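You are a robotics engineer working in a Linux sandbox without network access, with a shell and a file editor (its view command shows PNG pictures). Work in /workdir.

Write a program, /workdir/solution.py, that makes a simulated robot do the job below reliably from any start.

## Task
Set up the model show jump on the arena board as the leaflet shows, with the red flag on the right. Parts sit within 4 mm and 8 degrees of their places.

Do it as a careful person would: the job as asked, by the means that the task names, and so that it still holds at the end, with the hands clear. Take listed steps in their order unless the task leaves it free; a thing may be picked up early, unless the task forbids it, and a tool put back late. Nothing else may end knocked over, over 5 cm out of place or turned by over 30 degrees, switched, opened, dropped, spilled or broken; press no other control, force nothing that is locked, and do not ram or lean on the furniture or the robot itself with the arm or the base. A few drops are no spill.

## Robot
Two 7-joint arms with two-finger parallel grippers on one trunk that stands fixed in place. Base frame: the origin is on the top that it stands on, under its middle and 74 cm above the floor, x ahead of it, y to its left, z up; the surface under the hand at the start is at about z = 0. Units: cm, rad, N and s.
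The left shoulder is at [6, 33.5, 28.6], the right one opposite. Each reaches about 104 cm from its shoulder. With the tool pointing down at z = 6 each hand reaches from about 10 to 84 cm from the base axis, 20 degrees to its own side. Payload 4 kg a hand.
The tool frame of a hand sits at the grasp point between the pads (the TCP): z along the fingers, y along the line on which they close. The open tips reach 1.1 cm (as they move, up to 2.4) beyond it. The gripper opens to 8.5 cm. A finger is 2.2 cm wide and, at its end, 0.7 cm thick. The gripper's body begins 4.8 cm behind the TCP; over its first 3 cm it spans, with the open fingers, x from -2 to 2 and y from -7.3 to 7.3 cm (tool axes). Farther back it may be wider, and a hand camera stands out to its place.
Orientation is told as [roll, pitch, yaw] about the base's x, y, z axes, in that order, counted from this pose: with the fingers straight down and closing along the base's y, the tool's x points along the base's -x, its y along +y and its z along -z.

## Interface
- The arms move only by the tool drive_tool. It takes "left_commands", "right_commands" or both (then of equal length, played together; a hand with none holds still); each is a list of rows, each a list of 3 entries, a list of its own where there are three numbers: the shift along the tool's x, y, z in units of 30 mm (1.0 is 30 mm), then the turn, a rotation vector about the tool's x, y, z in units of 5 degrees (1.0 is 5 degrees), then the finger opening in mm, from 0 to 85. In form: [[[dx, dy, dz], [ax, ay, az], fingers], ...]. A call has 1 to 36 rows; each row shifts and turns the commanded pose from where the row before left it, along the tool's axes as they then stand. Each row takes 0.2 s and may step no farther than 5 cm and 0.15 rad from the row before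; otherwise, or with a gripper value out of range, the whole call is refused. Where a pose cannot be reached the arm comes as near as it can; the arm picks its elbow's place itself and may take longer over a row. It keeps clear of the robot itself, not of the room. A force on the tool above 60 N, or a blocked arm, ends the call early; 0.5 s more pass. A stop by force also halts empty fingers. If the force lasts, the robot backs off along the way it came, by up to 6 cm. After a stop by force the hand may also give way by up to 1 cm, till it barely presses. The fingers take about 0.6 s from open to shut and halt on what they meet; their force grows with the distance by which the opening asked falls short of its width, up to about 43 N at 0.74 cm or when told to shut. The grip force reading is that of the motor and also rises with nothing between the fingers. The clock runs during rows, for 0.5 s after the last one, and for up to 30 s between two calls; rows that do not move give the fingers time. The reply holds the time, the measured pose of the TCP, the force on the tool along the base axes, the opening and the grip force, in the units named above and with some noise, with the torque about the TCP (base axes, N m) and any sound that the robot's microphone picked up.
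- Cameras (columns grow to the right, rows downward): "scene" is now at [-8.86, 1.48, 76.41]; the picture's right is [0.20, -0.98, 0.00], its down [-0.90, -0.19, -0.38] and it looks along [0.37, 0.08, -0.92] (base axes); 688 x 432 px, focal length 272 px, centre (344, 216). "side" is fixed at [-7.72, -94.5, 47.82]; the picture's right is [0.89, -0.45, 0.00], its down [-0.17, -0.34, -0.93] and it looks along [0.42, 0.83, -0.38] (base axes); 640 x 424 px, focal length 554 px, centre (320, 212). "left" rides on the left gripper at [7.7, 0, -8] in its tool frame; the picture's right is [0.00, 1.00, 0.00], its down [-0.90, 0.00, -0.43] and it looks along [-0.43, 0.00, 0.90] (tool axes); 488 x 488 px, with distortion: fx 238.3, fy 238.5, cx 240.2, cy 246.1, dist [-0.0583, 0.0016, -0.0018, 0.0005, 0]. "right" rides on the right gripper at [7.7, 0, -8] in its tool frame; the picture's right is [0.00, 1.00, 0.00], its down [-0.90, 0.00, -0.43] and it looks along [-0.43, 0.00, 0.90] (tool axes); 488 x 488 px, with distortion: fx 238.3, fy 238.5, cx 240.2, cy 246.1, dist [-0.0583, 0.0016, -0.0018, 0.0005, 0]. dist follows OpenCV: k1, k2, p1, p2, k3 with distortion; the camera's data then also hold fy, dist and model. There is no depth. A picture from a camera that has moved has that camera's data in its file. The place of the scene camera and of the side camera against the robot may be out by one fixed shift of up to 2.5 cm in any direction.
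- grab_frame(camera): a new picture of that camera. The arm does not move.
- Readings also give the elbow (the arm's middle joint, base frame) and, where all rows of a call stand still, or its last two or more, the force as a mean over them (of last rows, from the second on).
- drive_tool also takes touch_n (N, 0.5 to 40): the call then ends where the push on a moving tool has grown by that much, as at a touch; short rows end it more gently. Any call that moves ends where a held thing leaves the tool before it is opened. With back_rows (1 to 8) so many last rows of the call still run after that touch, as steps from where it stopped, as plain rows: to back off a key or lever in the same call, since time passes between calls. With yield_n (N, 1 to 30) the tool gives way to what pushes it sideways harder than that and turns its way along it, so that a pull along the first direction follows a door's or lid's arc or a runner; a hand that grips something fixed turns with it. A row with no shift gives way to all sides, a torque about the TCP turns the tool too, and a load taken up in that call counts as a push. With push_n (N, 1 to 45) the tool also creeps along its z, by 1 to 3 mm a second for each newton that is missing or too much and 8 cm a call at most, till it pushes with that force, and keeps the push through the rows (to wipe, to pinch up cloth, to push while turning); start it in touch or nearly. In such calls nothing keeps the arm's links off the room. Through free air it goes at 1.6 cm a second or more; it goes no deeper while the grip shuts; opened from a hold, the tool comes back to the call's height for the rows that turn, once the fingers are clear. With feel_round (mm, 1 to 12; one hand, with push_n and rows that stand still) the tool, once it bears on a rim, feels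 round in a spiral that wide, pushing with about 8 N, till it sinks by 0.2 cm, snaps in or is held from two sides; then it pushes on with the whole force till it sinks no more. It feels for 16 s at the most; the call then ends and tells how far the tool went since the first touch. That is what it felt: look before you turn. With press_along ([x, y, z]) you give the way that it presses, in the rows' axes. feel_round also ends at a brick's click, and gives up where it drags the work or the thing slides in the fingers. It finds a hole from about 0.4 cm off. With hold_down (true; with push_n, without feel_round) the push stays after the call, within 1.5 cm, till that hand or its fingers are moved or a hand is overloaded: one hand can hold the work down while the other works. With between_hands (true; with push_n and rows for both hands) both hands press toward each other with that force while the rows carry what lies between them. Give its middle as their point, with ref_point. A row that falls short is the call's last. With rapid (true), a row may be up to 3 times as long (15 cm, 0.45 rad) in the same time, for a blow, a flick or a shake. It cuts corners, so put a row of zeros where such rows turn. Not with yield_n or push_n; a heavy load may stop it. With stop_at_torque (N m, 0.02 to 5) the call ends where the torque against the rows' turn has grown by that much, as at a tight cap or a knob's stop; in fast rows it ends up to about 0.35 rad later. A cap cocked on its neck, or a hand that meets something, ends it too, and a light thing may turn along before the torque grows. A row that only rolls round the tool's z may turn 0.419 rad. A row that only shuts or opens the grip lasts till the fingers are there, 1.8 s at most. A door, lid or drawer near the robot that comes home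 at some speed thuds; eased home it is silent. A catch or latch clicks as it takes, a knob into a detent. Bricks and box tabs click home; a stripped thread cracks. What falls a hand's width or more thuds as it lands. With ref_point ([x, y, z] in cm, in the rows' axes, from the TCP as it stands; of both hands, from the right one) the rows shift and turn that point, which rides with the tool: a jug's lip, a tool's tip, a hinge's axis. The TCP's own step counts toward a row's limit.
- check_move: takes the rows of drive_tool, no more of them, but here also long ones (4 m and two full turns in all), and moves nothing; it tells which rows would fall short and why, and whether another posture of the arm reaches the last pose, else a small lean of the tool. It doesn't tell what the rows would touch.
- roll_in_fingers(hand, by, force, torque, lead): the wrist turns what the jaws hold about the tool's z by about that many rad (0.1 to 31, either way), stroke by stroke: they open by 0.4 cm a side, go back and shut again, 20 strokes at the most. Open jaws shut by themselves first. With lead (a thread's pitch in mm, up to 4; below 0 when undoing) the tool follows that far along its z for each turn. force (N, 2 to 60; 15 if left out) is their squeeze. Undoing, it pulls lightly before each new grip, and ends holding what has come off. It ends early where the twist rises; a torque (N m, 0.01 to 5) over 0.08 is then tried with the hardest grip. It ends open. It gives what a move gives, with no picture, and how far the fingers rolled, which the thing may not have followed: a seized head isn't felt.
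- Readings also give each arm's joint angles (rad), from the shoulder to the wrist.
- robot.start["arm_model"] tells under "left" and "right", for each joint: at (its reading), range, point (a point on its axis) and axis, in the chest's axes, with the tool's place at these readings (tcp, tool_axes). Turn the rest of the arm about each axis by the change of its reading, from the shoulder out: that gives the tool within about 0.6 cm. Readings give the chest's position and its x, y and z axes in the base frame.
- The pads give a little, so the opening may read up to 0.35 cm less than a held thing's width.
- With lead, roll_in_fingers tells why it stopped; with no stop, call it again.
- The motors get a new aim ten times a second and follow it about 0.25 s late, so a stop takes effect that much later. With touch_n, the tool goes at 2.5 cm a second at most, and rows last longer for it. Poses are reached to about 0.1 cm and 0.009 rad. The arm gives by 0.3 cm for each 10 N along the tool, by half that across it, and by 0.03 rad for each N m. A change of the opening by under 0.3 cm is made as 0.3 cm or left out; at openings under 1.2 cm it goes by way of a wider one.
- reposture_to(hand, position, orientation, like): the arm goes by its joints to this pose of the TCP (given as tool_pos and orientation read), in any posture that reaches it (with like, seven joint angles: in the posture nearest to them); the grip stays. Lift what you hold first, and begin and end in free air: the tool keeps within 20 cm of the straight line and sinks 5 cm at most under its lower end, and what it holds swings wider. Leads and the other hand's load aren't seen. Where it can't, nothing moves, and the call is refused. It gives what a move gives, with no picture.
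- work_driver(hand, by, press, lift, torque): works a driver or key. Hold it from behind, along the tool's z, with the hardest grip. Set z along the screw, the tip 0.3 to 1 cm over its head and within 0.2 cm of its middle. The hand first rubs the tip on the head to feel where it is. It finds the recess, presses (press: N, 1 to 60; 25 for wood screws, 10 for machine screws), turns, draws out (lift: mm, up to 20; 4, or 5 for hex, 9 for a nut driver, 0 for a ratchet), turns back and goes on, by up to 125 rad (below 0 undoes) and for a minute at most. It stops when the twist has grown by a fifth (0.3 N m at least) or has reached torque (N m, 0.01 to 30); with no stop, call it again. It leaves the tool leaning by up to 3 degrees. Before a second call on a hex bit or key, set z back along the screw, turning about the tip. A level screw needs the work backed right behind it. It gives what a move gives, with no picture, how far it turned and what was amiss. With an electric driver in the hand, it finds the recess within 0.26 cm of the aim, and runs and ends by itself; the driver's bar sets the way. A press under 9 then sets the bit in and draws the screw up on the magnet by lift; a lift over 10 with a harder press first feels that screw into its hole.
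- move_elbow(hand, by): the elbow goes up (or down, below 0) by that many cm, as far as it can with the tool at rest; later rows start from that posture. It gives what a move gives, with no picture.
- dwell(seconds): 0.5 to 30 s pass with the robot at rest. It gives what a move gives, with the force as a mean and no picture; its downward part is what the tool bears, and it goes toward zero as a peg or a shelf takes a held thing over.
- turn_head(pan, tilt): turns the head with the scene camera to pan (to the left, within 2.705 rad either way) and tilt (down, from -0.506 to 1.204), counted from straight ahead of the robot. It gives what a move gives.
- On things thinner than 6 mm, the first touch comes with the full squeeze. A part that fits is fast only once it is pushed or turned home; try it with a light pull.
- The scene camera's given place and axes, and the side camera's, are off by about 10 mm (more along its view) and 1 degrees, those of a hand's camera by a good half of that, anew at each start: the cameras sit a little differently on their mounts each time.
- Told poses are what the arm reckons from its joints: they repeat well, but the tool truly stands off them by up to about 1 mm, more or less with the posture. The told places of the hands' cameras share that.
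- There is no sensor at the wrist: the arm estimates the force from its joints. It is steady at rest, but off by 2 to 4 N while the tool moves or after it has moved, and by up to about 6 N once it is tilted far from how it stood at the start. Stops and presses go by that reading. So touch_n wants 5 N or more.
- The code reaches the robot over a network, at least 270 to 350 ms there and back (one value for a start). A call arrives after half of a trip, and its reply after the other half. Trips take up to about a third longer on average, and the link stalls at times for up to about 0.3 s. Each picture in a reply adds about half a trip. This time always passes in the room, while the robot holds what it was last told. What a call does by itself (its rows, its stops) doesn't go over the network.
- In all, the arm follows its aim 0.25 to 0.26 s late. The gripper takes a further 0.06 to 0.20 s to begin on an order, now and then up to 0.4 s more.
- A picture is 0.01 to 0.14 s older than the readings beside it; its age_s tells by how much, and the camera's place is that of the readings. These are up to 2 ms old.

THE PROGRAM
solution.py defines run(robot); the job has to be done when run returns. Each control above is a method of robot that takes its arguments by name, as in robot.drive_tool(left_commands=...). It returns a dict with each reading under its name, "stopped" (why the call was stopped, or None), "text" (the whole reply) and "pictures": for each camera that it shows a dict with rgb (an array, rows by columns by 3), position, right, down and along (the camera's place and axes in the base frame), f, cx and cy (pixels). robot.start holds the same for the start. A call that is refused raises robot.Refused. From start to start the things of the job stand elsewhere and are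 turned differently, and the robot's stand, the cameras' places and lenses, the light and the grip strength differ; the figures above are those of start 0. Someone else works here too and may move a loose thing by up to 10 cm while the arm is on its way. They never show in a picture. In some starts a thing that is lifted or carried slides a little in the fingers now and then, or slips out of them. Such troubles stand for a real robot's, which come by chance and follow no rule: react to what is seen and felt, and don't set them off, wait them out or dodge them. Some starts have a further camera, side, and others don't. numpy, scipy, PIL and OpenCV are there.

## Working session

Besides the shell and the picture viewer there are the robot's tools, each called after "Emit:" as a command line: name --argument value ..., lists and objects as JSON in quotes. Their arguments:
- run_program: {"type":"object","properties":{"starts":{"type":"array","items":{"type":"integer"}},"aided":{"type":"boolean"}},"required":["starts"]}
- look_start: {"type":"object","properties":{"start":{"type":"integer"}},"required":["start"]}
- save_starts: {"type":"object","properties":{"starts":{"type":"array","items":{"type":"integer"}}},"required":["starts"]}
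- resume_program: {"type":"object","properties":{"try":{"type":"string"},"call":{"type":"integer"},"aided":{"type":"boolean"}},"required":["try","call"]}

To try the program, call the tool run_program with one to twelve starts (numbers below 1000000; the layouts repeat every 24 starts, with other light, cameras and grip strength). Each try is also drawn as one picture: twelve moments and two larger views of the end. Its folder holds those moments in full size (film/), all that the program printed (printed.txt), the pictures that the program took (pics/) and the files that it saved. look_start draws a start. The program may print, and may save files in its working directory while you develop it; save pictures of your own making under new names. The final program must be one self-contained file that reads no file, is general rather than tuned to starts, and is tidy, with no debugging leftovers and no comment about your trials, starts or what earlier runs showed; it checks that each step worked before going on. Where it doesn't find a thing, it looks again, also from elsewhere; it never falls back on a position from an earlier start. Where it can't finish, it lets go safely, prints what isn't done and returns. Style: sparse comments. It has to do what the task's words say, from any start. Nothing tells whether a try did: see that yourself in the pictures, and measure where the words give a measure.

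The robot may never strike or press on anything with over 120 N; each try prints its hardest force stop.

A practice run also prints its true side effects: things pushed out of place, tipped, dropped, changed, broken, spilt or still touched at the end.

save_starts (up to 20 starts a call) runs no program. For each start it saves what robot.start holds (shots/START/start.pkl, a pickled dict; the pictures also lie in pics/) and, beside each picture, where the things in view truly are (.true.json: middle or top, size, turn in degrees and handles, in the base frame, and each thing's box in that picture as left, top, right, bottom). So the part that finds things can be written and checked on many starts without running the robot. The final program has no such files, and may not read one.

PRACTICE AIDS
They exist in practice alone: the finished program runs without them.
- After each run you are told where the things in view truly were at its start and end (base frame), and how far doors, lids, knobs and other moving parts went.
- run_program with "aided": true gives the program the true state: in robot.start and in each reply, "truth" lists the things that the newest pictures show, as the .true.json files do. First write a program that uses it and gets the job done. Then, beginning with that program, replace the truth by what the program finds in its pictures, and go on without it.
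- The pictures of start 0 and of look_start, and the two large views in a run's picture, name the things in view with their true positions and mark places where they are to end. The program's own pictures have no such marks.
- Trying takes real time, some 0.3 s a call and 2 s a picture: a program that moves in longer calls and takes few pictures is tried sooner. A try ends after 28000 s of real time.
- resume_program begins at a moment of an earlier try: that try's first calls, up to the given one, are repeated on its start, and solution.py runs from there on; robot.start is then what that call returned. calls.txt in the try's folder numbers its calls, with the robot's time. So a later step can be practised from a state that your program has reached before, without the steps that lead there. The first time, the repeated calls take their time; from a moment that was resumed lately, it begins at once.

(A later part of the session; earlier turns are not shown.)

```bash
cd /workdir; cat src/80_world*
```

```text
# ---------------------------------------------------------------- what is known of the bench

class Slot:
    """A part's place on the board. It begins to go in at entry above that, and is in free air at hover."""

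    def __init__(self, name, kind, at, entry, hover=None):
        self.name, self.kind, self.at, self.entry, self.hover = name, kind, at, entry, hover or entry + 3
        self.filled, self.lifts, self.T, self.cost, self.onward = False, 0, None, 0.0, None


def leaflet_steps():
    """The slots in the leaflet's order. The board's x is to the right as seen from the planters' side."""
    sides = {1: 'right', -1: 'left'}
    recess = BOARD_TOP - RECESS_FLOOR
    steps = [[Slot('the wall', WALL, flat(0, 0, RECESS_FLOOR), recess)],
             [Slot(f'the {sides[s]} planter', PLANTER, flat(s * PLANTER_X, PLANTER_Y, RECESS_FLOOR), recess) for s in sides]]
    steps += [[Slot(f'the {sides[s]} {size} standard', STANDARD[size], flat(s * SOCKET_X, y, SOCKET_FLOOR),
                    BOARD_TOP - SOCKET_FLOOR) for s in sides] for size, y in SOCKET_Y.items()]
    steps += [[Slot(f'the cup on the {sides[s]} {size} standard', CUP,
                    flat(s * SOCKET_X, y, SOCKET_FLOOR + SHOULDER[size], np.pi * (s > 0)), POST_TOP[size] - SHOULDER[size])
               for size, y in SOCKET_Y.items() for s in sides]]
    steps += [[Slot(f'the {POLE[size].name}', POLE[size], flat(0, y, SOCKET_FLOOR + SHOULDER[size] + POLE_ON_CUP),
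                    1.3, POST_TOP[size] - SHOULDER[size] + 1.5)] for size, y in SOCKET_Y.items()]
    top = SOCKET_FLOOR + POST_TOP['tall']
    return steps + [[Slot(f'the {FLAG[s].name}', FLAG[s], flat(s * SOCKET_X, SOCKET_Y['tall'], top - FLAG_DEPTH, np.pi * (s < 0)),
                          FLAG_DEPTH)] for s in sides]


class Thing:
    """A loose part, as last seen.

    A doubtful one wasn't recognised there lately, but still counts as an obstacle. A rough one may lie anyhow.
    One with a slot still sits in the jump and is to be lifted off.
    """

    def __init__(self, kind, T, error, view=None, lead=1.0, rough=False):
        self.kind, self.T, self.error, self.view, self.lead, self.rough = kind, T, error, view, lead, rough
        self.doubt, self.likeness, self.slot = False, kind.shape, None

    @property
    def solid(self):
        return self.kind.solid.at(self.T)

    @property
    def middle(self):
        return place(self.T, self.kind.middle)

    def stand(self):
        """The piece of the rack or of the poles' cradle that it rests in."""
        ground = flat(*self.T[:2, 3], 0, heading(self.T))
        if self.kind in STANDARD.values() and self.T[2, 2] > 0.95 and abs(self.T[2, 3] - RACK_FLOOR) < 0.3:
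            return [box(5.4, 5.4, (0, 1.7)).at(ground)]
        if self.kind in POLE.values() and abs(self.T[2, 3] - 0.6 - CRADLE_FLOOR) < 0.3:
            return [join([box(17, 6.6, (0, 0.5))] + [box((x, x + 1.6), 5.2, (0, 2.2)) for x in (-8.5, 6.9)]).at(ground)]
        return []


def sighting_error(view, point):
    sight = point - view.eye
    return view.slop + 1.2 * (sight @ sight) / max(-sight[2], 0.4 * np.linalg.norm(sight)) / view.f[0]


def refind(view, thing, blocks, slack, fallen):
    """A part's pose and lead if it shows within about slack of where it was."""
    kind, T = thing.kind, thing.T
    steps = np.array([0, 1, -1, 2, -2]) * max(slack, 0.5)
    moves = np.array(list(itertools.product(steps, steps, steps / max(kind.radius, 2.5))))
    tried, merits = climb(view, kind, turned(T[None], thing.middle[None], moves)[0], 3, (0.7, 0.35, 0.2, 0.1))
    poses = [T] + list(tried[merits >= merits.max() - 0.2 * abs(merits.max())])
    T, edges, lead = best_fit(view, kind, poses, blocks, 0.5, fallen, thing)
    if edges > 0.45 and looks_right(view, kind, T, 0.25, edges):
        return T, lead
    T, edges = settle(view, kind, thing.T, blocks, 0.3)
    return (T, thing.lead) if edges > 0.52 and not (thing.doubt or unlike(kind, T, thing.T, 0.4)) else (None, 0)


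class World:
    def __init__(self):
        self.board = self.house = self.leaflet = None
        self.steps = leaflet_steps()
        self.slots = [s for step in self.steps for s in step]
        self.loose, self.stands, self.fallen, self.lost = [], [], set(), {}
        self.unseen = bench_grid(5)

    def placed(self, but=()):
        return [s.kind.solid.at(self.board @ s.at) for s in self.slots if s.filled and s not in but]

    def things(self, but=()):
        stands = self.stands + [stand for t in self.loose for stand in t.stand()]
        return join([BOARD.solid.at(self.board)] + self.placed(but) + stands + [t.solid for t in self.loose if t not in but])

    def fixtures(self, margin):
        solids = [TRUNK.grown(0.7)]
        if self.house is not None:
            solids.append(box(400, (-5 - margin, 40), (0, 200)).at(self.house))
        if self.leaflet is not None:
            solids.append(LEAFLET.solid.at(self.leaflet).grown(margin))
        return join(solids)

    def on_bench(self, p):
        near = (np.linalg.norm(p, axis=-1) < 90) & (np.linalg.norm(p, axis=-1) > 4) & (p[..., 0] > -30)
        if self.house is None or self.leaflet is None:
            return near
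        along = place(inv(self.house), p) - (inv(self.house) @ self.leaflet)[0, 3] * X
        x, y, _ = np.moveaxis(place(inv(self.leaflet), p), -1, 0)
        return near & (along[..., 1] < -3) & (np.abs(along[..., 0]) < 78) & ((np.abs(x) > 21) | (y < 0))

    def levels(self, p):
        beyond = (np.abs(place(inv(self.board), p)[:2]) - BOARD.solid.h[0, :2]).max()
        return [0.0] * bool(beyond > -2) + [BOARD_TOP] * bool(beyond < 1)

    def grounded(self, kind, T, eye):
        """A pose slid along its sight line onto the bench or the board, if it nearly rests there."""
        middle = place(T, kind.middle)
        off = min((level - lowest(kind.solid.at(T)) for level in self.levels(middle)), key=abs)
        return T if kind.levels or abs(off) > 0.35 else shifted(T, (middle - eye) * off / (middle - eye)[2])

    def lacking(self):
        return [kind for kind in KIT if sum(t.kind is kind and not t.doubt for t in self.loose) < self.wanted(kind)]

    def wanted(self, kind):
        return sum(s.kind is kind and not s.filled for s in self.slots)

    def prepare(self, view, known=None):
        """Judges a picture's colours, and which pixels the robot and the known solids leave clear."""
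        view.colours = colour_maps(view, None if self.board is None else BOARD.solid.at(self.board))
        covers = [view.robot] + [solid.grown(0.3) for solid in known or []]
        if known is not None and self.leaflet is not None:
            covers.append(LEAFLET.solid.first().at(self.leaflet).grown(0.7))
        view.clear = ~silhouette(view, join(covers))

    def see_room(self, view):
        """Finds the house wall and the leaflet before it; once both are known, only refines them."""
        self.prepare(view)
        house = find_house(view, None if self.leaflet is None else self.house)
        leaflet = None if house is None else find_leaflet(view, house, view.robot, self.leaflet)
        if leaflet is not None:
            self.house, self.leaflet = house, leaflet

    def landmarks(self, focus):
        """The board with what stands on it; its edges thin out away from a point."""
        parts = [(BOARD, np.eye(4))] + [(s.kind, s.at) for s in self.slots if s.filled]
        solid = join([kind.solid.at(at) for kind, at in parts])
        points, tangents, shares = [], [], []
        for kind, at in parts:
            points.append(place(at, kind.shape.points))
            tangents.append(kind.shape.tangents @ at[:3, :3].T)
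            others = [k.solid.at(T).grown(0.2) for k, T in parts[1:] if T is not at]
            free = ~join(others).holds(points[-1]) if others else np.ones(len(points[-1]))
            inner = (np.abs(points[-1][:, :2]) < BOARD.solid.h[0, :2] - 0.1).all(1)
            shares.append(free * np.where(inner & (kind is BOARD), 1.5, 0.4))
        points, tangents, shares = (np.concatenate(a) for a in (points, tangents, shares))
        keep = thinned(shares * (0.3 + 1 / (1 + ((points - focus) ** 2).sum(1) / 30)))
        return SimpleNamespace(shape=Edges(solid, points[keep], tangents[keep]), middle=BOARD.middle, radius=BOARD.radius)

    def see_board(self, view, focus, anew=False):
        """The board's pose as a picture shows it, most truly near a point of it; None if it isn't about where it was."""
        marks, blocks = self.landmarks(focus), join([view.robot] + [t.solid for t in self.loose])
        shifts = 0.15 * np.array(list(itertools.product(range(-8, 9), range(-8, 9), [0])))
        moved = sweep(view, marks.shape, self.board, blocks, self.board @ pose(focus), shifts, Z, 0.05)
        near, far = (settle(view, marks, T, blocks, 0.3) for T in (self.board, moved))
        T, score = far if far[1] > near[1] + 0.05 else near
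        if anew and score <= 0.5:
            self.prepare(view)
            T = find_board(view, blocks, 0.1, self.board)
            T, score = (None, 0) if T is None else settle(view, marks, T, blocks, 0.3)
        if score > 0.5:
            self.board = flat(*T[:2, 3], 0, heading(T))
            return T

    def observe(self, view):
        """Follows the known parts in a picture and spots the lacking ones."""
        self.prepare(view, self.placed())
        if view.slop < 0.5:
            seen = (colour_at(view, self.unseen, None) & colour_at(view, self.unseen + 3 * Z, None)
                    & view.inside(view.project(self.unseen), 30) & (np.linalg.norm(self.unseen - view.eye, axis=1) < 48))
            self.unseen = self.unseen[~seen]
        for thing in sorted(self.loose, key=lambda t: np.linalg.norm(t.middle - view.eye)):
            self.track(view, thing)
        blocks = join([view.robot] + self.placed() + [t.solid for t in self.loose if not t.doubt])
        for kind, T, lead in spot_parts(view, self.lacking(), self.levels, self.on_bench, blocks, self.fallen):
            T = self.grounded(kind, T, view.eye)
            self.add(Thing(kind, T, sighting_error(view, T[:3, 3]), view, lead, kind in self.fallen))
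        for old in [t for t in self.loose if t.doubt]:
            if sum(t.kind is old.kind and not t.doubt and t.error < 0.35 for t in self.loose) >= self.wanted(old.kind):
                self.remove(old)

    def track(self, view, thing):
        kind, error = thing.kind, sighting_error(view, thing.middle)
        (whole,), (clear,), _ = agreement(view, kind, thing.T)
        if clear > max(0.3 * whole, 30) and error < max(1.3 * thing.error, 0.35):
            blocks = join([view.robot] + self.placed() + [t.solid for t in self.loose if t is not thing and not t.doubt])
            T, lead = refind(view, thing, blocks, thing.error + error, kind in self.fallen)
            if T is not None:
                if error < 1.3 * thing.error or unlike(kind, T, thing.T, 2 * error + 0.3):
                    thing.T, thing.error, thing.view = self.grounded(kind, T, view.eye), error * (whole / clear) ** 0.5, view
                thing.doubt, thing.lead = False, lead
            elif clear > 0.6 * whole:
                self.mistrust(thing)
                place_ = silhouette(view, thing.solid) & view.clear
                if place_.any() and view.colours[place_, COLOURS.index('wood')].mean() > 0.85:
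                    self.remove(thing)
        if not thing.doubt:
            view.clear &= ~silhouette(view, thing.solid.grown(0.25 + (thing.view is not view) * error))

    def mistrust(self, thing):
        if not thing.doubt:
            thing.doubt = True
            self.lose(thing.kind, thing.middle)
            if self.fallen:
                self.fallen.add(thing.kind)

    def lose(self, kind, point, radius=16):
        """The bench round a point has to be looked at again."""
        self.lost[kind] = point * [1, 1, 0]
        grid = bench_grid(5)
        self.unseen = np.unique(np.vstack([self.unseen, grid[np.linalg.norm(grid - self.lost[kind], axis=1) < radius]]), axis=0)

    def add(self, new):
        """Takes in a newly spotted part, in place of doubtful ones that it accounts for."""
        for old in [t for t in self.loose if t.doubt and t.kind is new.kind and t.solid.gap(new.solid, 0) < 0]:
            self.remove(old)
        self.loose.append(new)

    def remove(self, thing):
        if thing.slot:
            thing.slot.filled, thing.slot.lifts = False, thing.slot.lifts + 1
        else:
            self.loose.remove(thing)
            self.stands += thing.stand() if thing.error < 0.5 else []

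    def see_slot(self, view, board, place_):
        """Whether a picture shows a part in its slot; None if it doesn't show enough."""
        kind, T = place_.kind, board @ place_.at
        others = join([view.robot] + [s.kind.solid.at(board @ s.at) for s in self.slots if s.filled and s is not place_])
        blocks = others + BOARD.solid.at(board)
        if len(shown_edges(view, kind.shape, inv(view.T) @ T, blocks.at(inv(view.T)))[0]) < 25:
            return None
        found, score = settle(view, kind, T, blocks, 0.3, 0.01)
        if kind is PLANTER:
            poses = [found] + [settle(view, kind, F, blocks, 0.3, 0.01)[0] for F in rivals(kind, found, True)]
            costs = misfits(view, kind, poses, ~silhouette(view, others.grown(0.1)))
            score *= costs[0] < costs.min() + 0.3
        return bool(score > 0.45 and apart(found, T) < 0.35 and angle(found, T) < rad(7))


def pads_of(arm):
    return pose((tip_reach(arm.width) - 1.0) * Z)


def gripper(arm):
    return (finger_solid(arm.width) + PALM).grown(0.15).at(arm.tool)


def fit_hold(view, arm, hold, shapes, blocks):
    """The held part's pose in the tool's frame near a guess, and how well the shapes fit; it stays between the pads."""
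    def held(x):
        return pads_of(arm) @ nudge(x) @ inv(pads_of(arm)) @ hold

    fit = fit_edges([(view, shape, blocks) for shape in shapes], lambda x: [inv(view.T) @ arm.tool @ held(x)] * len(shapes),
                    [0.08, 0.12, 0.08, 0.005, 0.012, 0.005], [4, 3, 2, 1.5, 1.5])
    return held(fit.x), 0.75 * fit.score[0] + 0.25 * fit.score[-1]


def likeness(view, kind, T, blocks):
    """The edges that a picture shows on a part, in its own frame, with no direction outweighing the others."""
    solid, eye = kind.shape.solid.grown(0.07), place(inv(T), view.eye)
    J = view.contrast()
    v, u = np.nonzero(silhouette(view, solid.at(T)) & (J[..., 0] + J[..., 2] > 0.65))
    xx, xy, yy = J[v, u].T
    turn = np.arctan2(2 * xy, xx - yy) / 2
    uv, normal = np.column_stack([u, v]), np.column_stack([np.cos(turn), np.sin(turn)])
    off, strength = edges_across(view, uv, normal, 1.5)
    keep = (np.abs(off) < 0.55) & (strength > 8) & view.inside(uv, 6)
    if not keep.any():
        return kind.shape
    uv, along = (uv + off[:, None] * normal)[keep], normal[keep, ::-1] * [1, -1]
    ways = view.rays(uv) @ T[:3, :3]
    hit, points, _ = solid.cast(eye, ways)
    hit[hit] = ~blocks.grown(0.08).hides(view.eye, place(T, points[hit]))
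    bins = np.rint(turn[keep][hit] / rad(45)).astype(int) % 4
    hit[hit] = thinned(60 / np.bincount(bins, minlength=4)[bins])
    return Edges(kind.shape.solid, points[hit], unit(view.rays(uv + along) @ T[:3, :3] - ways)[hit])


def see_load(view, arm, things):
    """The held part's pose in the tool's frame, and how well its likeness fits; it may have slid or turned."""
    shapes, blocks = [arm.load.likeness, arm.load.kind.shape], gripper(arm) + things
    still = fit_hold(view, arm, arm.hold, shapes, blocks)
    start = shifted(arm.hold, (still[0] - arm.hold)[1, 3] * Y)
    slides = 0.12 * np.array(list(itertools.product(range(-10, 11), [0], range(-6, 17))))
    T = sweep(view, shapes[0], arm.tool @ start, blocks, arm.tool @ pads_of(arm), slides, Y, 0.35)
    slid = fit_hold(view, arm, inv(arm.tool) @ T, shapes, blocks)
    return slid if slid[1] > still[1] + 0.05 else still
```

```bash
cd /workdir; sed -n 1,330p src/90_job*
```

```text
# ---------------------------------------------------------------- the job

def vantage(target, azimuth, lean, height):
    """The tool pose whose camera looks at a point from a height."""
    R = spin(Z * azimuth) @ spin(-Y * lean) @ DOWN
    along = R @ CAMERA_ALONG
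    return pose(target + along * (height - target[2]) / along[2] - R @ CAMERA_AT, R)


def spot(T, cost=0.0, onward=None):
    """A place on the bare bench, as a goal; onward() tells the cost of going on from there."""
    return SimpleNamespace(kind=None, T=T, hover=4.0, cost=cost, onward=onward)


def persist(step, *arguments):
    for _ in range(2):
        try:
            return step(*arguments)
        except Trouble as trouble:
            print(f'Trying again: {trouble}.')
    return step(*arguments)


class Job:
    def __init__(self, robot):
        self.robot, self.world = robot, World()
        self.arms = [Arm(robot, name) for name in HANDS]
        self.scene_mount, self.margin = np.eye(4), 5.0
        self.busy, self.view, self.overview = None, None, None
        self.failed, self.unsure = [], []
        self.rng = np.random.default_rng(0)

    # ---- getting about and looking

    def other(self, arm):
        return self.arms[arm is self.arms[0]]

    def space(self, arm, but=(), high=False, parked=False):
        world, other = self.world, self.other(arm)
        body = other.rest.body if parked else other.body()
        unknown = [k for k in STANDARD.values() if k in world.lacking() and not (arm.load and arm.load.kind is k)]
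        floor = OVER_ALL_PARTS if high or unknown else OVER_LOW_PARTS
        return Space(arm.kin, world.things(but), world.fixtures(self.margin) + body.grown(1.2), floor)

    def choose_rest(self, arm):
        """A high, folded pose, as far round to the arm's own side as the house wall allows."""
        for azimuth in np.sign(arm.kin.shoulder[1]) * rad(np.arange(-40, 101, 10)):
            T = flat(*arm.kin.shoulder[:2], 50, azimuth) @ pose(26 * X, spin(Z * np.pi) @ DOWN)
            hand = hand_solid(8.5).at(T)
            if hand.gap(self.world.fixtures(self.margin), 2) >= 2 or not arm.rest:
                body = join([arm.kin.base, arm.kin.links(arm.kin.solve(T, 0)[0][0]), hand])
                arm.rest = SimpleNamespace(T=T, body=body)
            else:
                break

    def park(self, arm):
        if apart(arm.tool, arm.rest.T) > 2:
            arm.travel(arm.rest.T, self.space(arm, high=True))

    def use(self, arm):
        self.park(self.other(arm))
        self.busy = arm

    def look(self, arm=None):
        camera = arm.name if arm else 'scene'
        view = View(self.robot.grab_frame(camera=camera)['pictures'][camera], arm.mount if arm else self.scene_mount)
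        view.slop, view.tool = (0.0, arm.tool) if arm else (0.8, None)
        parts = [TRUNK] + [a.body() for a in self.arms if a is not arm]
        parts = [join(parts).grown(0.8)]
        if arm:
            parts += [(arm.kin.base + arm.kin.links(arm.q)).grown(0.5), (finger_solid(arm.width).grown(0.2) + PALM).at(arm.tool)]
            parts += [arm.load.kind.solid.at(arm.tool @ arm.hold).grown(0.25)] if arm.load else []
        view.robot = join(parts)
        self.view = view
        return view

    def vantages(self, arm, target, points):
        """Tool poses to look at a target from, each with its lean and the points that it would show."""
        fixed = join([TRUNK, self.other(arm).rest.body, arm.kin.base] + [s.grown(-0.1) for s in self.world.placed()])
        start = self.rng.uniform(0, 0.5)
        for azimuth, lean, height in itertools.product(start + rad(np.arange(0, 360, 30)), rad([0, 20, -20, 35]), (32, 38)):
            T = vantage(target, azimuth, lean, height)
            if stretch(arm.kin, T) < 1:
                eye = place(T, CAMERA_AT)
                shows = unit(points - eye) @ T[:3, :3] @ CAMERA_ALONG > np.cos(rad(40))
                shows[shows] = ~(fixed + (finger_solid(8.5) + PALM).at(T)).hides(eye, points[shows])
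                yield SimpleNamespace(arm=arm, T=T, target=target, shows=shows, cost=abs(lean) + 0.03 * (height - 32))

    def look_from(self, options):
        """Goes to the first of the vantages that can be reached and takes a picture."""
        spaces = {arm: self.space(arm, high=True, parked=True) for arm in self.arms}
        for option in options:
            arm, space = option.arm, spaces[option.arm]
            hand = hand_solid(8.5).at(option.T)
            if lowest(hand) < OVER_ALL_PARTS + 1 or hand.gap(space.things, 3) < 3 or hand.gap(space.column, 1) < 1:
                continue
            if any(cost < 0.8 for _, cost in space.postures(option.T[None])):
                self.use(arm)
                arm.opening = 8.5
                try:
                    arm.travel(option.T, self.space(arm, high=True))
                except Trouble:
                    continue
                return self.look(arm)

    def look_at(self, target, points):
        """A picture of the first point with as many of the others as may be."""
        options = [v for arm in self.arms for v in self.vantages(arm, target, points) if v.shows[0]]
        most = max([v.shows.sum() for v in options], default=1)
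        options.sort(key=lambda v: v.cost + 0.3 * (v.arm is not self.busy) - 2 * v.shows.sum() / most + self.rng.uniform(0, 0.2))
        return self.look_from(options)

    # ---- finding things

    def survey(self):
        world = self.world
        pan, tilt = self.robot.start['head pan, tilt']
        for by in (0, 0.5, -0.5, 0):
            if by or self.view:
                self.robot.turn_head(pan=pan + by, tilt=tilt)
            if world.leaflet is None or world.board is None:
                world.see_room(self.look())
                world.board = find_board(self.view, self.view.robot, 1.5) if world.board is None else world.board
            if not by and world.leaflet is not None and world.board is not None:
                break
        if world.board is None:
            raise Trouble("the board wasn't found")
        for arm in self.arms:
            self.choose_rest(arm)
        views = [view for arm in self.arms for view in persist(self.calibrate, arm)]
        persist(self.park, self.busy)
        self.calibrate_scene(self.look())
        self.margin = 1.2
        for arm in self.arms:
            self.choose_rest(arm)
        for view in views + [self.overview]:
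            world.observe(view)
        persist(self.search, lambda: not world.lacking(), world.board[:3, 3])

    def calibrate(self, arm):
        """Finds how the hand's camera truly sits, from pictures of the board from several sides."""
        world = self.world
        points = place(world.board, BOARD.shape.points[::8])
        options = [v for x in (-7, 7) for v in self.vantages(arm, place(world.board, (x, 0, BOARD_TOP)), points)]
        views, boards = [], []
        for _ in range(8):
            def cost(v):
                turns_from = [angle(v.T, view.tool) for view in views]
                if not views:
                    return 2 * v.cost - 3 * v.shows.mean() + 0.1 * angle(v.T, arm.tool)
                same_end = np.linalg.norm(v.target - views[-1].on_level(views[-1].centre, BOARD_TOP)) < 7
                return 2 * v.cost - 3 * v.shows.mean() + 2 * max(1.1 - min(turns_from), 0) + 0.1 * turns_from[-1] + same_end
            options.sort(key=cost)
            view = self.look_from(options)
            if view is None:
                break
            options = [v for v in options if angle(v.T, view.tool) > 0.1]
            world.prepare(view)
            T = find_board(view, view.robot, 0.7, world.board)
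            if T is not None:
                views.append(view)
                boards.append(T)
            if len(views) == 4:
                break
        if len(views) < 3:
            raise Trouble(f"the {arm.name} camera didn't see the board")
        arm.mount, world.board = fit_mount(views, boards)
        return views

    def calibrate_scene(self, view):
        world = self.world
        world.prepare(view)
        T = find_board(view, view.robot, 1.5, world.board)
        if T is not None:
            self.scene_mount = fit_mount([view], [T], world.board)[0]
        world.see_room(view)
        self.overview = view

    def search(self, found, near, radius=np.inf):
        """Looks over the bench, outward from a point, till found() or till all of it has been seen."""
        world = self.world
        while not found():
            points = world.unseen[world.on_bench(world.unseen) & (np.linalg.norm(world.unseen - near, axis=1) < radius)]
            if not len(points):
                return False
            bare = colour_at(self.overview, points[:, None] + bench_grid(1, 3.6), 'wood').mean(1) > 0.97
            points = points[np.argsort(np.linalg.norm(points - near, axis=1) + 50 * bare * (radius == np.inf))]
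            close = points[np.linalg.norm(points - points[0], axis=1) < 32]
            view = self.look_at((points[0] + close.mean(0)) / 2, close + 2 * Z)
            if view:
                world.observe(view)
            world.unseen = world.unseen[np.linalg.norm(world.unseen - points[0], axis=1) > (1 if view else 8)]
        return True

    def look_over_all(self):
        self.park(self.busy)
        self.overview = self.look()
        self.world.observe(self.overview)

    def examine(self, thing):
        """Pins down a part that may lie anyhow, from several sides; forgets it if the pictures don't bear it out."""
        world, kind, middle = self.world, thing.kind, thing.middle
        known = world.placed() + [t.solid for t in world.loose if t is not thing and not (t.doubt or t.rough)]
        blocks = join(known + [BOARD.solid.at(world.board)])
        points = np.vstack([place(thing.T, kind.corners), middle + (0.3 * kind.radius + 1) * Z])
        options = [v for arm in self.arms for v in self.vantages(arm, middle, points) if v.shows.mean() > 0.4]
        views, found = [], None

        def cost(v):
            sight = unit(place(v.T, CAMERA_AT) - middle)
            alike = max((sight @ unit(view.eye - middle) for view in views), default=0)
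            return (0.5 * v.cost + 0.5 * (v.arm is not self.busy) + 0.1 * angle(v.T, v.arm.tool)
                    - 2 * v.shows.mean() + 8 * max(alike - 0.8, 0))

        while len(views) < 5 and not (found and found.lead > 0.4):
            view = self.look_from(sorted(options, key=cost))
            if view is None:
                break
            world.prepare(view, known)
            views.append(view)
            if len(views) > 2:
                T, edges, lead = triangulate(views, kind, thing.T, (thing.view or view).eye, blocks)
                if sum(e > 0.5 and looks_right(v, kind, T, 0.25, e) for v, e in zip(views, edges)) > 1:
                    found = Thing(kind, T, 0.2, views[edges.argmax()], lead)
        world.remove(thing)
        if found:
            world.loose.append(found)
        else:
            world.lose(kind, middle)

    def find(self, kind):
        """All the loose parts of a kind: a missing one is looked for where it was lost, then everywhere."""
        world = self.world

        def found():
            return kind not in world.lacking()

        near = world.lost.get(kind, world.board[:3, 3])
        for again in range(6):
            if again in (3, 5):
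                self.look_over_all()
            self.search(found, near, 18 if again < 3 else np.inf)
            for thing in sorted(world.loose, key=lambda t: t.doubt):
                if thing.kind is kind and (thing.rough or thing.doubt and kind in world.fallen):
                    self.examine(thing)
            if found():
                return [t for t in world.loose if t.kind is kind and not t.doubt]
            world.fallen.add(kind)
            world.lose(kind, near, 16 if again < 2 else np.inf)
        raise Unfound(f"a {kind.name} wasn't found")

    # ---- bringing a part to its place

    def reluctance(self, arm, tool, thing=None):
        failures = sum(a is arm and apart(T, tool) < 1.5 and angle(T, tool) < 0.3 for a, T in self.failed)
        cost = 2.5 * failures if failures < 3 else np.inf
        if thing is None:
            return cost
        there = apart(backed_off(tool), arm.tool) < 2 and angle(tool, arm.tool) < 0.15
        leaning = 0.3 < thing.T[2, 2] < 0.9
        return cost + 0.4 * (arm is not self.busy) + 0.1 * angle(tool, arm.tool) - 0.7 * there - 3 * leaning

    def plan(self, things, goals, limit=np.inf, gone=()):
        spaces = {(arm, thing): self.space(arm, [thing, *gone], parked=True) for arm in self.arms for thing in things}
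        return best_plan(self.arms, things, goals, lambda *key: spaces[key], self.reluctance, limit)

    def free_spots(self, kind, R):
        """Poses on bare bench for a part turned by R, well within reach."""
        world, spots = self.world, []
        around = world.things() + world.fixtures(self.margin + 3)
        grid = bench_grid(4, 62)
        reach = np.array([np.linalg.norm(grid[:, :2] - arm.kin.shoulder[:2], axis=1) for arm in self.arms])
        for p in grid[np.argsort(np.maximum(np.abs(reach - 46).max(0), 8) + 0.1 * np.abs(reach - 46).min(0))]:
            if any(np.linalg.norm(p[:2] - T[:2, 3]) < 7 for T in spots):
                continue
            for yaw in rad(np.arange(0, 360, 45)):
                T = flat(*p, yaw) @ kind.resting(R, 0.0)
                solid = kind.solid.at(T)
                ground = solid.grown(2).corners().reshape(-1, 3) * [1, 1, 0]
                if solid.gap(around, 5) >= 4.5 and colour_at(self.overview, ground, 'wood').mean() > 0.8:
                    spots.append(T)
            if len(spots) >= 20:
                break
        return spots

    def hemmed_in(self, kind, T):
        """Whether the jump, built as far as it will be at a part's turn, would keep both hands from it."""
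        world = self.world
        before = world.slots[:max(i for i, s in enumerate(world.slots) if s.kind is kind)]
        jump = join([BOARD.solid] + [s.kind.solid.at(s.at).grown(0.5) for s in before]).at(world.board)
        spaces = [Space(arm.kin, jump, world.fixtures(self.margin), 0) for arm in self.arms]
        return jump.gap(kind.solid.at(T), 15) < 15 and not within_grasp(spaces, kind, T)

    def moving_aside(self, thing):
        spots = self.free_spots(thing.kind, thing.kind.nearest_rest(thing.T))
        return self.plan([thing], [spot(T) for T in spots if not self.hemmed_in(thing.kind, T)], gone=[thing.slot])

    def uncovering(self, thing):
        """A plan to lift a part off the jump again, where that is what keeps the hands from a fallen one."""
        def within_reach(gone):
            return within_grasp([self.space(arm, [thing, *gone], parked=True) for arm in self.arms], thing.kind, thing.T)

        gone = [s for s in self.world.slots if s.filled and s.lifts < 2 and s.kind in (PLANTER, *POLE.values(), *FLAG.values())]
        for s in gone if within_reach(gone) else []:
            others = [other for other in gone if other is not s]
            if not within_reach(others):
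                part = Thing(s.kind, self.world.board @ s.at, 0.3)
                part.slot = s
                return self.moving_aside(part)
            gone = others

    def by_stages(self, things, slots, gone=()):
        """A plan straight to a slot; else to a spot on the bench on the way there, turning a fallen part up in steps."""
        def onward(T, goals, limit):
            plan = self.plan([Thing(kind, T, 0)], goals, limit, [*things, *gone])
            return max(plan.cost, 0) if plan else np.inf

        kind, goals = things[0].kind, slots
        best = self.plan(things, slots, DIRECT_LIMIT, gone)
        tipped = kind.rests[1:] if any(t.T[2, 2] < 0.9 for t in things) else []
        for rests, limit in ((UPRIGHT, DIRECT_LIMIT - 1), (tipped, np.inf), (tipped, np.inf)):
            if rests and not best:
                spots = [T for R in rests for T in self.free_spots(kind, R)]
                goals = goals + [spot(T, 1.5, cache(partial(onward, T, goals, limit))) for T in spots]
                best = self.plan(things, goals, np.inf, gone)
        return best

    def choose(self, things, slots):
```

```bash
cd /workdir; sed -n 330,650p src/90_job*
```

```text
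    def choose(self, things, slots):
        """The next move toward filling a slot, or None. Parts that are in the way, or would be out of reach later, go first."""
        for s in slots:
            s.T = self.world.board @ s.at
        targets = join([t.solid for t in things] + [s.kind.solid.at(s.T) for s in slots])
        others = sorted((t for t in self.world.loose if t not in things and not t.doubt), key=lambda t: t.solid.gap(targets, 8))
        near = [t for t in others if t.solid.gap(targets, 8) < 8]
        best = first(self.moving_aside(t) or self.uncovering(t) for t in others if self.hemmed_in(t.kind, t.T))
        best = best or self.by_stages(things, slots)
        if not best and near and self.by_stages(things, slots, near):
            best = first(map(self.moving_aside, near))
        return best

    def drag_clear(self, thing):
        """Presses the shut tips on a part that can't be gripped where it lies and draws it away; tells whether it could."""
        spaces = [self.space(arm, [thing], parked=True) for arm in self.arms]
        for i, tool, shift in drags(spaces, thing.kind, thing.T, self.world.levels):
            arm = self.arms[i]
            if self.reluctance(arm, tool):
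                continue
            self.failed.append((arm, tool))
            self.use(arm)
            arm.opening = 0.0
            arm.travel(backed_off(tool), self.space(arm), [tool, shifted(tool, shift)])
            thing.rough, thing.view = True, None
            if not arm.move(backed_off(tool, 0.6), 0.5, touch_n=9) and arm.move(shifted(tool, -0.5 * Z), 0.12, touch_n=5):
                start = arm.tool
                arm.move(shifted(arm.aim, shift - 0.1 * Z), 0.4, touch_n=14)
                thing.T = shifted(thing.T, (arm.tool - start)[:3, 3] * [1, 1, 0])
            clear = shifted(arm.aim, 0.5 * Z)
            arm.drive([clear] + line(clear, backed_off(clear), 1.5))
            return True
        return False

    def approach(self, slots):
        """Brings a hand over a part and looks, till the plan rests on a close, fresh picture."""
        world, kind = self.world, slots[0].kind
        for _ in range(10):
            things = self.find(kind)
            plan = self.choose(things, slots)
            if plan is None and any(map(self.drag_clear, things)):
                continue
            plan = plan or first(map(self.uncovering, things))
            if plan is None:
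                for thing in things:
                    world.mistrust(thing)
                raise Trouble(f'no way to take the {kind.name}')
            arm, thing, tool = plan.arm, plan.thing, plan.grasp.tool
            if thing.rough:
                self.examine(thing)
                continue
            if (thing.view is self.view and self.view.tool is arm.tool and apart(arm.tool, backed_off(tool)) < 2.5
                    and angle(arm.tool, tool) < 0.2):
                if thing.lead > 0.2:
                    return plan
                world.observe(self.look_at(thing.middle, thing.middle[None]) or self.look(arm))
                continue
            self.use(arm)
            arm.opening = max(plan.opening, 5.0)
            try:
                arm.travel(backed_off(tool), self.space(arm), [tool] + lift_poses(tool))
            except Trouble:
                self.failed.append((arm, tool))
                continue
            if thing.slot:
                return plan
            thing.error = max(thing.error, 0.3)
            world.observe(self.look(arm))
            if thing.view is not self.view and thing in world.loose:
                self.failed.append((arm, tool))
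                world.mistrust(thing)
                self.find(thing.kind)
        raise Trouble(f"the {kind.name} wasn't seen well enough to take")

    def study(self, arm, thing, hold):
        """How a gripped part sits in the fingers, or None if it isn't there; notes its likeness unless it is hidden."""
        view, others = self.look(arm), self.world.things([thing])
        thing.likeness = thing.kind.shape
        if hidden(thing.kind, arm.tool, hold, others) > 0.45:
            return hold
        hold, fit = fit_hold(view, arm, hold, [thing.kind.shape], gripper(arm) + others)
        if fit > 0.35:
            thing.likeness = likeness(view, thing.kind, arm.tool @ hold, gripper(arm) + others)
            return hold

    def take(self, plan):
        arm, thing, grasp = plan.arm, plan.thing, plan.grasp
        arm.opening, hold = plan.opening, None
        arm.drive(line(arm.aim, backed_off(grasp.tool), 1) + [backed_off(grasp.tool)] * 2)
        if not arm.move(grasp.tool, 0.45, touch_n=9):
            arm.set_fingers(grasp.width - 0.8)
            off = inv(arm.tool) @ grasp.tool
            if abs(arm.width - grasp.width) < 0.25:
                hold = pose(off[:3, 3] * [1, 0, 1], spin(rotvec(off[:3, :3]) * Y)) @ grasp.hold
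                hold = hold if thing.slot else self.study(arm, thing, hold)
        if hold is None:
            arm.set_fingers(plan.opening)
            arm.move(backed_off(grasp.tool))
            self.failed.append((arm, grasp.tool))
            thing.view, thing.error = None, 1.0
            raise Trouble(f'the fingers missed the {thing.kind.name}')
        self.world.remove(thing)
        arm.load, arm.hold = thing, hold
        up, back = (T @ inv(grasp.tool) @ arm.aim for T in lift_poses(grasp.tool))
        arm.drive(line(arm.aim, up, 0.5) + [up] + line(up, back, 1.5))
        if thing.slot:
            self.study(arm, thing, hold)

    def let_go(self, arm):
        arm.move(shifted(arm.aim, 0.05 * Z))
        arm.load = None
        arm.set_fingers(arm.width + 0.8)
        clear = backed_off(arm.aim, 2)
        arm.drive(line(arm.aim, clear, 0.7) + line(clear, backed_off(arm.aim), 1.7))

    def lower(self, arm, tool, entry):
        """Lowers the load toward a tool pose, slowly where it enters and lands; tells whether it touched."""
        foot = place(arm.hold, arm.load.kind.foot)
        if angle(arm.tool, tool) < min(rad(0.8), 0.04 / np.linalg.norm(foot - foot.mean(0), axis=1).max()):
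            tool = shifted(arm.tool, place(tool, foot.mean(0)) - place(arm.tool, foot.mean(0)))
        aim = tool @ inv(arm.tool) @ arm.aim
        heights = [(arm.aim - aim)[2, 3]]
        while heights[-1] > -0.6:
            heights.append(heights[-1] - (0.12 if heights[-1] < 0.5 or abs(heights[-1] - entry) < 0.6 else 0.35))
        poses = [shifted(aim, height * Z) for height in heights]
        return arm.drive(line(arm.aim, poses[0], 0.5) + poses, touch_n=6)

    def bring(self, arm, tool, hover):
        try:
            arm.travel(shifted(tool, hover * Z), self.space(arm), [tool])
        except Blocked:
            self.failed.append((arm, tool))
            raise

    def put_down(self, arm, T):
        for _ in range(2):
            tool = T @ inv(arm.hold)
            self.bring(arm, tool, 4.0)
            with suppress(Trouble):
                self.check_hold(arm, self.look(arm))
            if angle(tool, T @ inv(arm.hold)) < rad(3):
                break
        self.lower(arm, T @ inv(arm.hold), 0.0)
        kind = arm.load.kind
        self.world.loose.append(Thing(kind, shifted(T, -lowest(kind.solid.at(T)) * Z), 0.5, rough=T[2, 2] < 0.9))
        self.let_go(arm)
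        self.world.observe(self.look(arm))

    def check_hold(self, arm, view):
        things = self.world.things()
        hold, fit = see_load(view, arm, things)
        covered = hidden(arm.load.kind, arm.tool, arm.hold, things)
        if fit > 0.42 and covered < 0.7:
            arm.hold = hold
        elif fit < 0.38 and covered < 0.25:
            raise Trouble(f"the {arm.load.kind.name} wasn't made out in the fingers")

    def sight_slot(self, plan):
        """The tool pose that would seat the load, from one picture of both it and the board."""
        arm, goal, view = plan.arm, plan.goal, self.look(plan.arm)
        self.check_hold(arm, view)
        view.robot += goal.kind.solid.at(arm.tool @ arm.hold).grown(0.15)
        board = self.world.see_board(view, goal.at[:3, 3] + goal.entry * Z)
        if board is None:
            raise Trouble("the board wasn't where it had been")
        return board @ goal.at @ plan.turn @ inv(arm.hold)

    def poise(self, plan, tool):
        """Brings the load just over its slot, looking till it stands right; gives the tool pose that would seat it."""
        arm, goal, kind = plan.arm, plan.goal, plan.goal.kind
        for _ in range(4):
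            slid = unlike(kind, arm.hold, plan.grasp.hold, 0.3)
            if slid and setting(self.space(arm), kind, arm, tool @ arm.hold, goal.entry) == np.inf:
                raise Trouble(f'the {kind.name} has slid too far in the fingers')
            over = shifted(tool, (goal.entry + 0.9) * Z)
            rise = lowest(kind.solid.at(over @ arm.hold)) - lowest(kind.solid.at(arm.tool @ arm.hold))
            up, across = shifted(arm.aim, max(rise, 0) * Z), shifted(over, max(-rise, 0) * Z)
            met = arm.drive(line(arm.aim, up, 0.5) + line(up, across, 1.0) + line(across, over, 0.7), touch_n=9)
            before, tool = tool, self.sight_slot(plan)
            if not met and not unlike(kind, before @ arm.hold, tool @ arm.hold, 0.4):
                return tool
        raise Trouble(f"the {kind.name} didn't come to rest over its place")

    def standing_off(self, arm, tool):
        """How far the load's foot is above the seat that a tool pose gives it, and how far beside it."""
        foot = place(arm.hold, arm.load.kind.foot)
        off = place(arm.tool, foot) - place(tool, foot)
        return min(off[:, 2].max(), off[:, 2].mean() + 0.15), np.linalg.norm(off[:, :2].mean(0))

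    def fit_in(self, plan):
        """Seats the load in its slot. One that lands on the rim is lifted and aimed anew, or feels its way in."""
        arm, goal, world = plan.arm, plan.goal, self.world
        tool = world.board @ goal.at @ plan.turn @ inv(arm.hold)
        for _ in range(3):
            self.bring(arm, tool, goal.hover)
            self.unsure = [goal] + [s for s in world.slots if s.filled]
            before, tool = tool, self.sight_slot(plan)
            if apart(before, tool) < 1.5:
                break
        home = min(0.45, 0.55 * goal.entry)
        for attempt in range(7):
            tool = self.poise(plan, tool)
            aside = spin(2.4 * attempt * Z) @ X * 0.04 * np.sqrt(max(attempt - 1, 0))
            if not self.lower(arm, shifted(tool, aside), goal.entry):
                break
            tool = self.sight_slot(plan)
            above, beside = self.standing_off(arm, tool)
            entered = above < goal.entry - 0.45
            if above > home and goal.kind not in POLE.values() and (entered or attempt and goal.kind not in STANDARD.values()):
                feel = {} if entered else {'feel_round': 2}
                arm.drive([arm.aim] * 4, push_n=9, press_along=(-arm.aim[2, :3]).tolist(), **feel)
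                tool = self.sight_slot(plan)
                above, beside = self.standing_off(arm, tool)
            if above < home and beside < 0.35:
                self.let_go(arm)
                goal.filled, self.unsure = True, []
                self.inspect([goal], self.look(arm))
                return
        self.failed += [(arm, tool), (arm, plan.grasp.tool)]
        raise Trouble(f"{goal.name} didn't go home")

    def inspect(self, slots, view=None):
        """Checks in pictures whether slots are filled; tells whether all is as believed, and corrects what isn't."""
        world, open_, against = self.world, list(slots), dict.fromkeys(slots, 0)
        for _ in range(3 + len(slots) // 3):
            if not open_:
                break
            points = np.array([s.at[:3, 3] + (2 * s.kind.middle[2] + 0.7) * Z for s in open_])
            focus = (points[0] + points.mean(0)) / 2
            view = view or self.look_at(place(world.board, focus), place(world.board, points))
            board = view and world.see_board(view, focus, anew=True)
            for s in list(open_) if board is not None else []:
                there = world.see_slot(view, board, s)
                against[s] = 0 if there == s.filled else against[s] + (there is not None)
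                if there == s.filled or against[s] > 1:
                    open_.remove(s)
            view = None
        wrong = [s for s in slots if against[s]]
        for s in wrong:
            s.filled = not s.filled
            if not s.filled:
                world.fallen.add(s.kind)
                world.lose(s.kind, place(world.board, s.at[:3, 3]))
        return not wrong

    def set_aside(self, arm):
        """Puts the load on bare bench, with the tips as low as they can go."""
        kind = arm.load.kind
        space, spots = self.space(arm), self.free_spots(kind, kind.nearest_rest(arm.tool @ arm.hold))
        for lift, T in itertools.product((0, 0.4, 1.0), spots):
            T = shifted(T, lift * Z)
            if not self.reluctance(arm, T @ inv(arm.hold)) and setting(space, kind, arm, T, 4.0) < np.inf:
                return self.put_down(arm, T)
        raise Trouble(f'there is no spot to put the {kind.name} down')

    def recover(self):
        """Empties the hands after a trouble, and checks what may have changed on the board."""
        for arm in self.arms:
            if arm.load and arm.width < arm.opening + 0.25:
                self.world.fallen.add(arm.load.kind)
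                self.world.lose(arm.load.kind, arm.tool[:3, 3])
                if np.linalg.norm((arm.tool - self.world.board)[:2, 3]) < 25 + arm.load.kind.radius:
                    self.unsure = self.unsure or [s for s in self.world.slots if s.filled]
                arm.load = None
            elif arm.load:
                self.set_aside(arm)
        self.inspect(self.unsure)
        self.unsure = []

    def build(self):
        world, troubles = self.world, 0
        for _ in range(80):
            try:
                self.recover()
                slots = first([s for s in step if not s.filled] for step in world.steps)
                if slots is None:
                    if self.inspect(world.slots):
                        return
                    continue
                plan = self.approach(slots)
                self.take(plan)
                if plan.goal.kind:
                    self.fit_in(plan)
                    troubles = 0
                else:
                    self.put_down(plan.arm, plan.goal.T @ plan.turn)
            except Unfound:
                if self.inspect(slots):
                    raise
            except Trouble as trouble:
                troubles += 1
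                if troubles > 8:
                    raise
                print(f'Trying again: {trouble}.')

    def withdraw(self, arm):
        """Sets down whatever the hand still holds, and clears the bench."""
        try:
            if arm.load:
                arm.move(shifted(arm.aim, -lowest(arm.carried().at(arm.tool)) * Z), 0.3, touch_n=6)
                self.let_go(arm)
            if arm.rest:
                self.park(arm)
        except (Trouble, Halt) as trouble:
            print(f'While withdrawing: {trouble}.')


def run(robot):
    job = Job(robot)
    try:
        job.survey()
        job.build()
    except (Trouble, Halt) as trouble:
        print(f'Stopping: {trouble}.')
    for arm in job.arms:
        job.withdraw(arm)
    undone = [s.name for s in job.world.slots if not s.filled]
    print('Not done: ' + ', '.join(undone) + '.' if undone else 'The jump is set up.')
```

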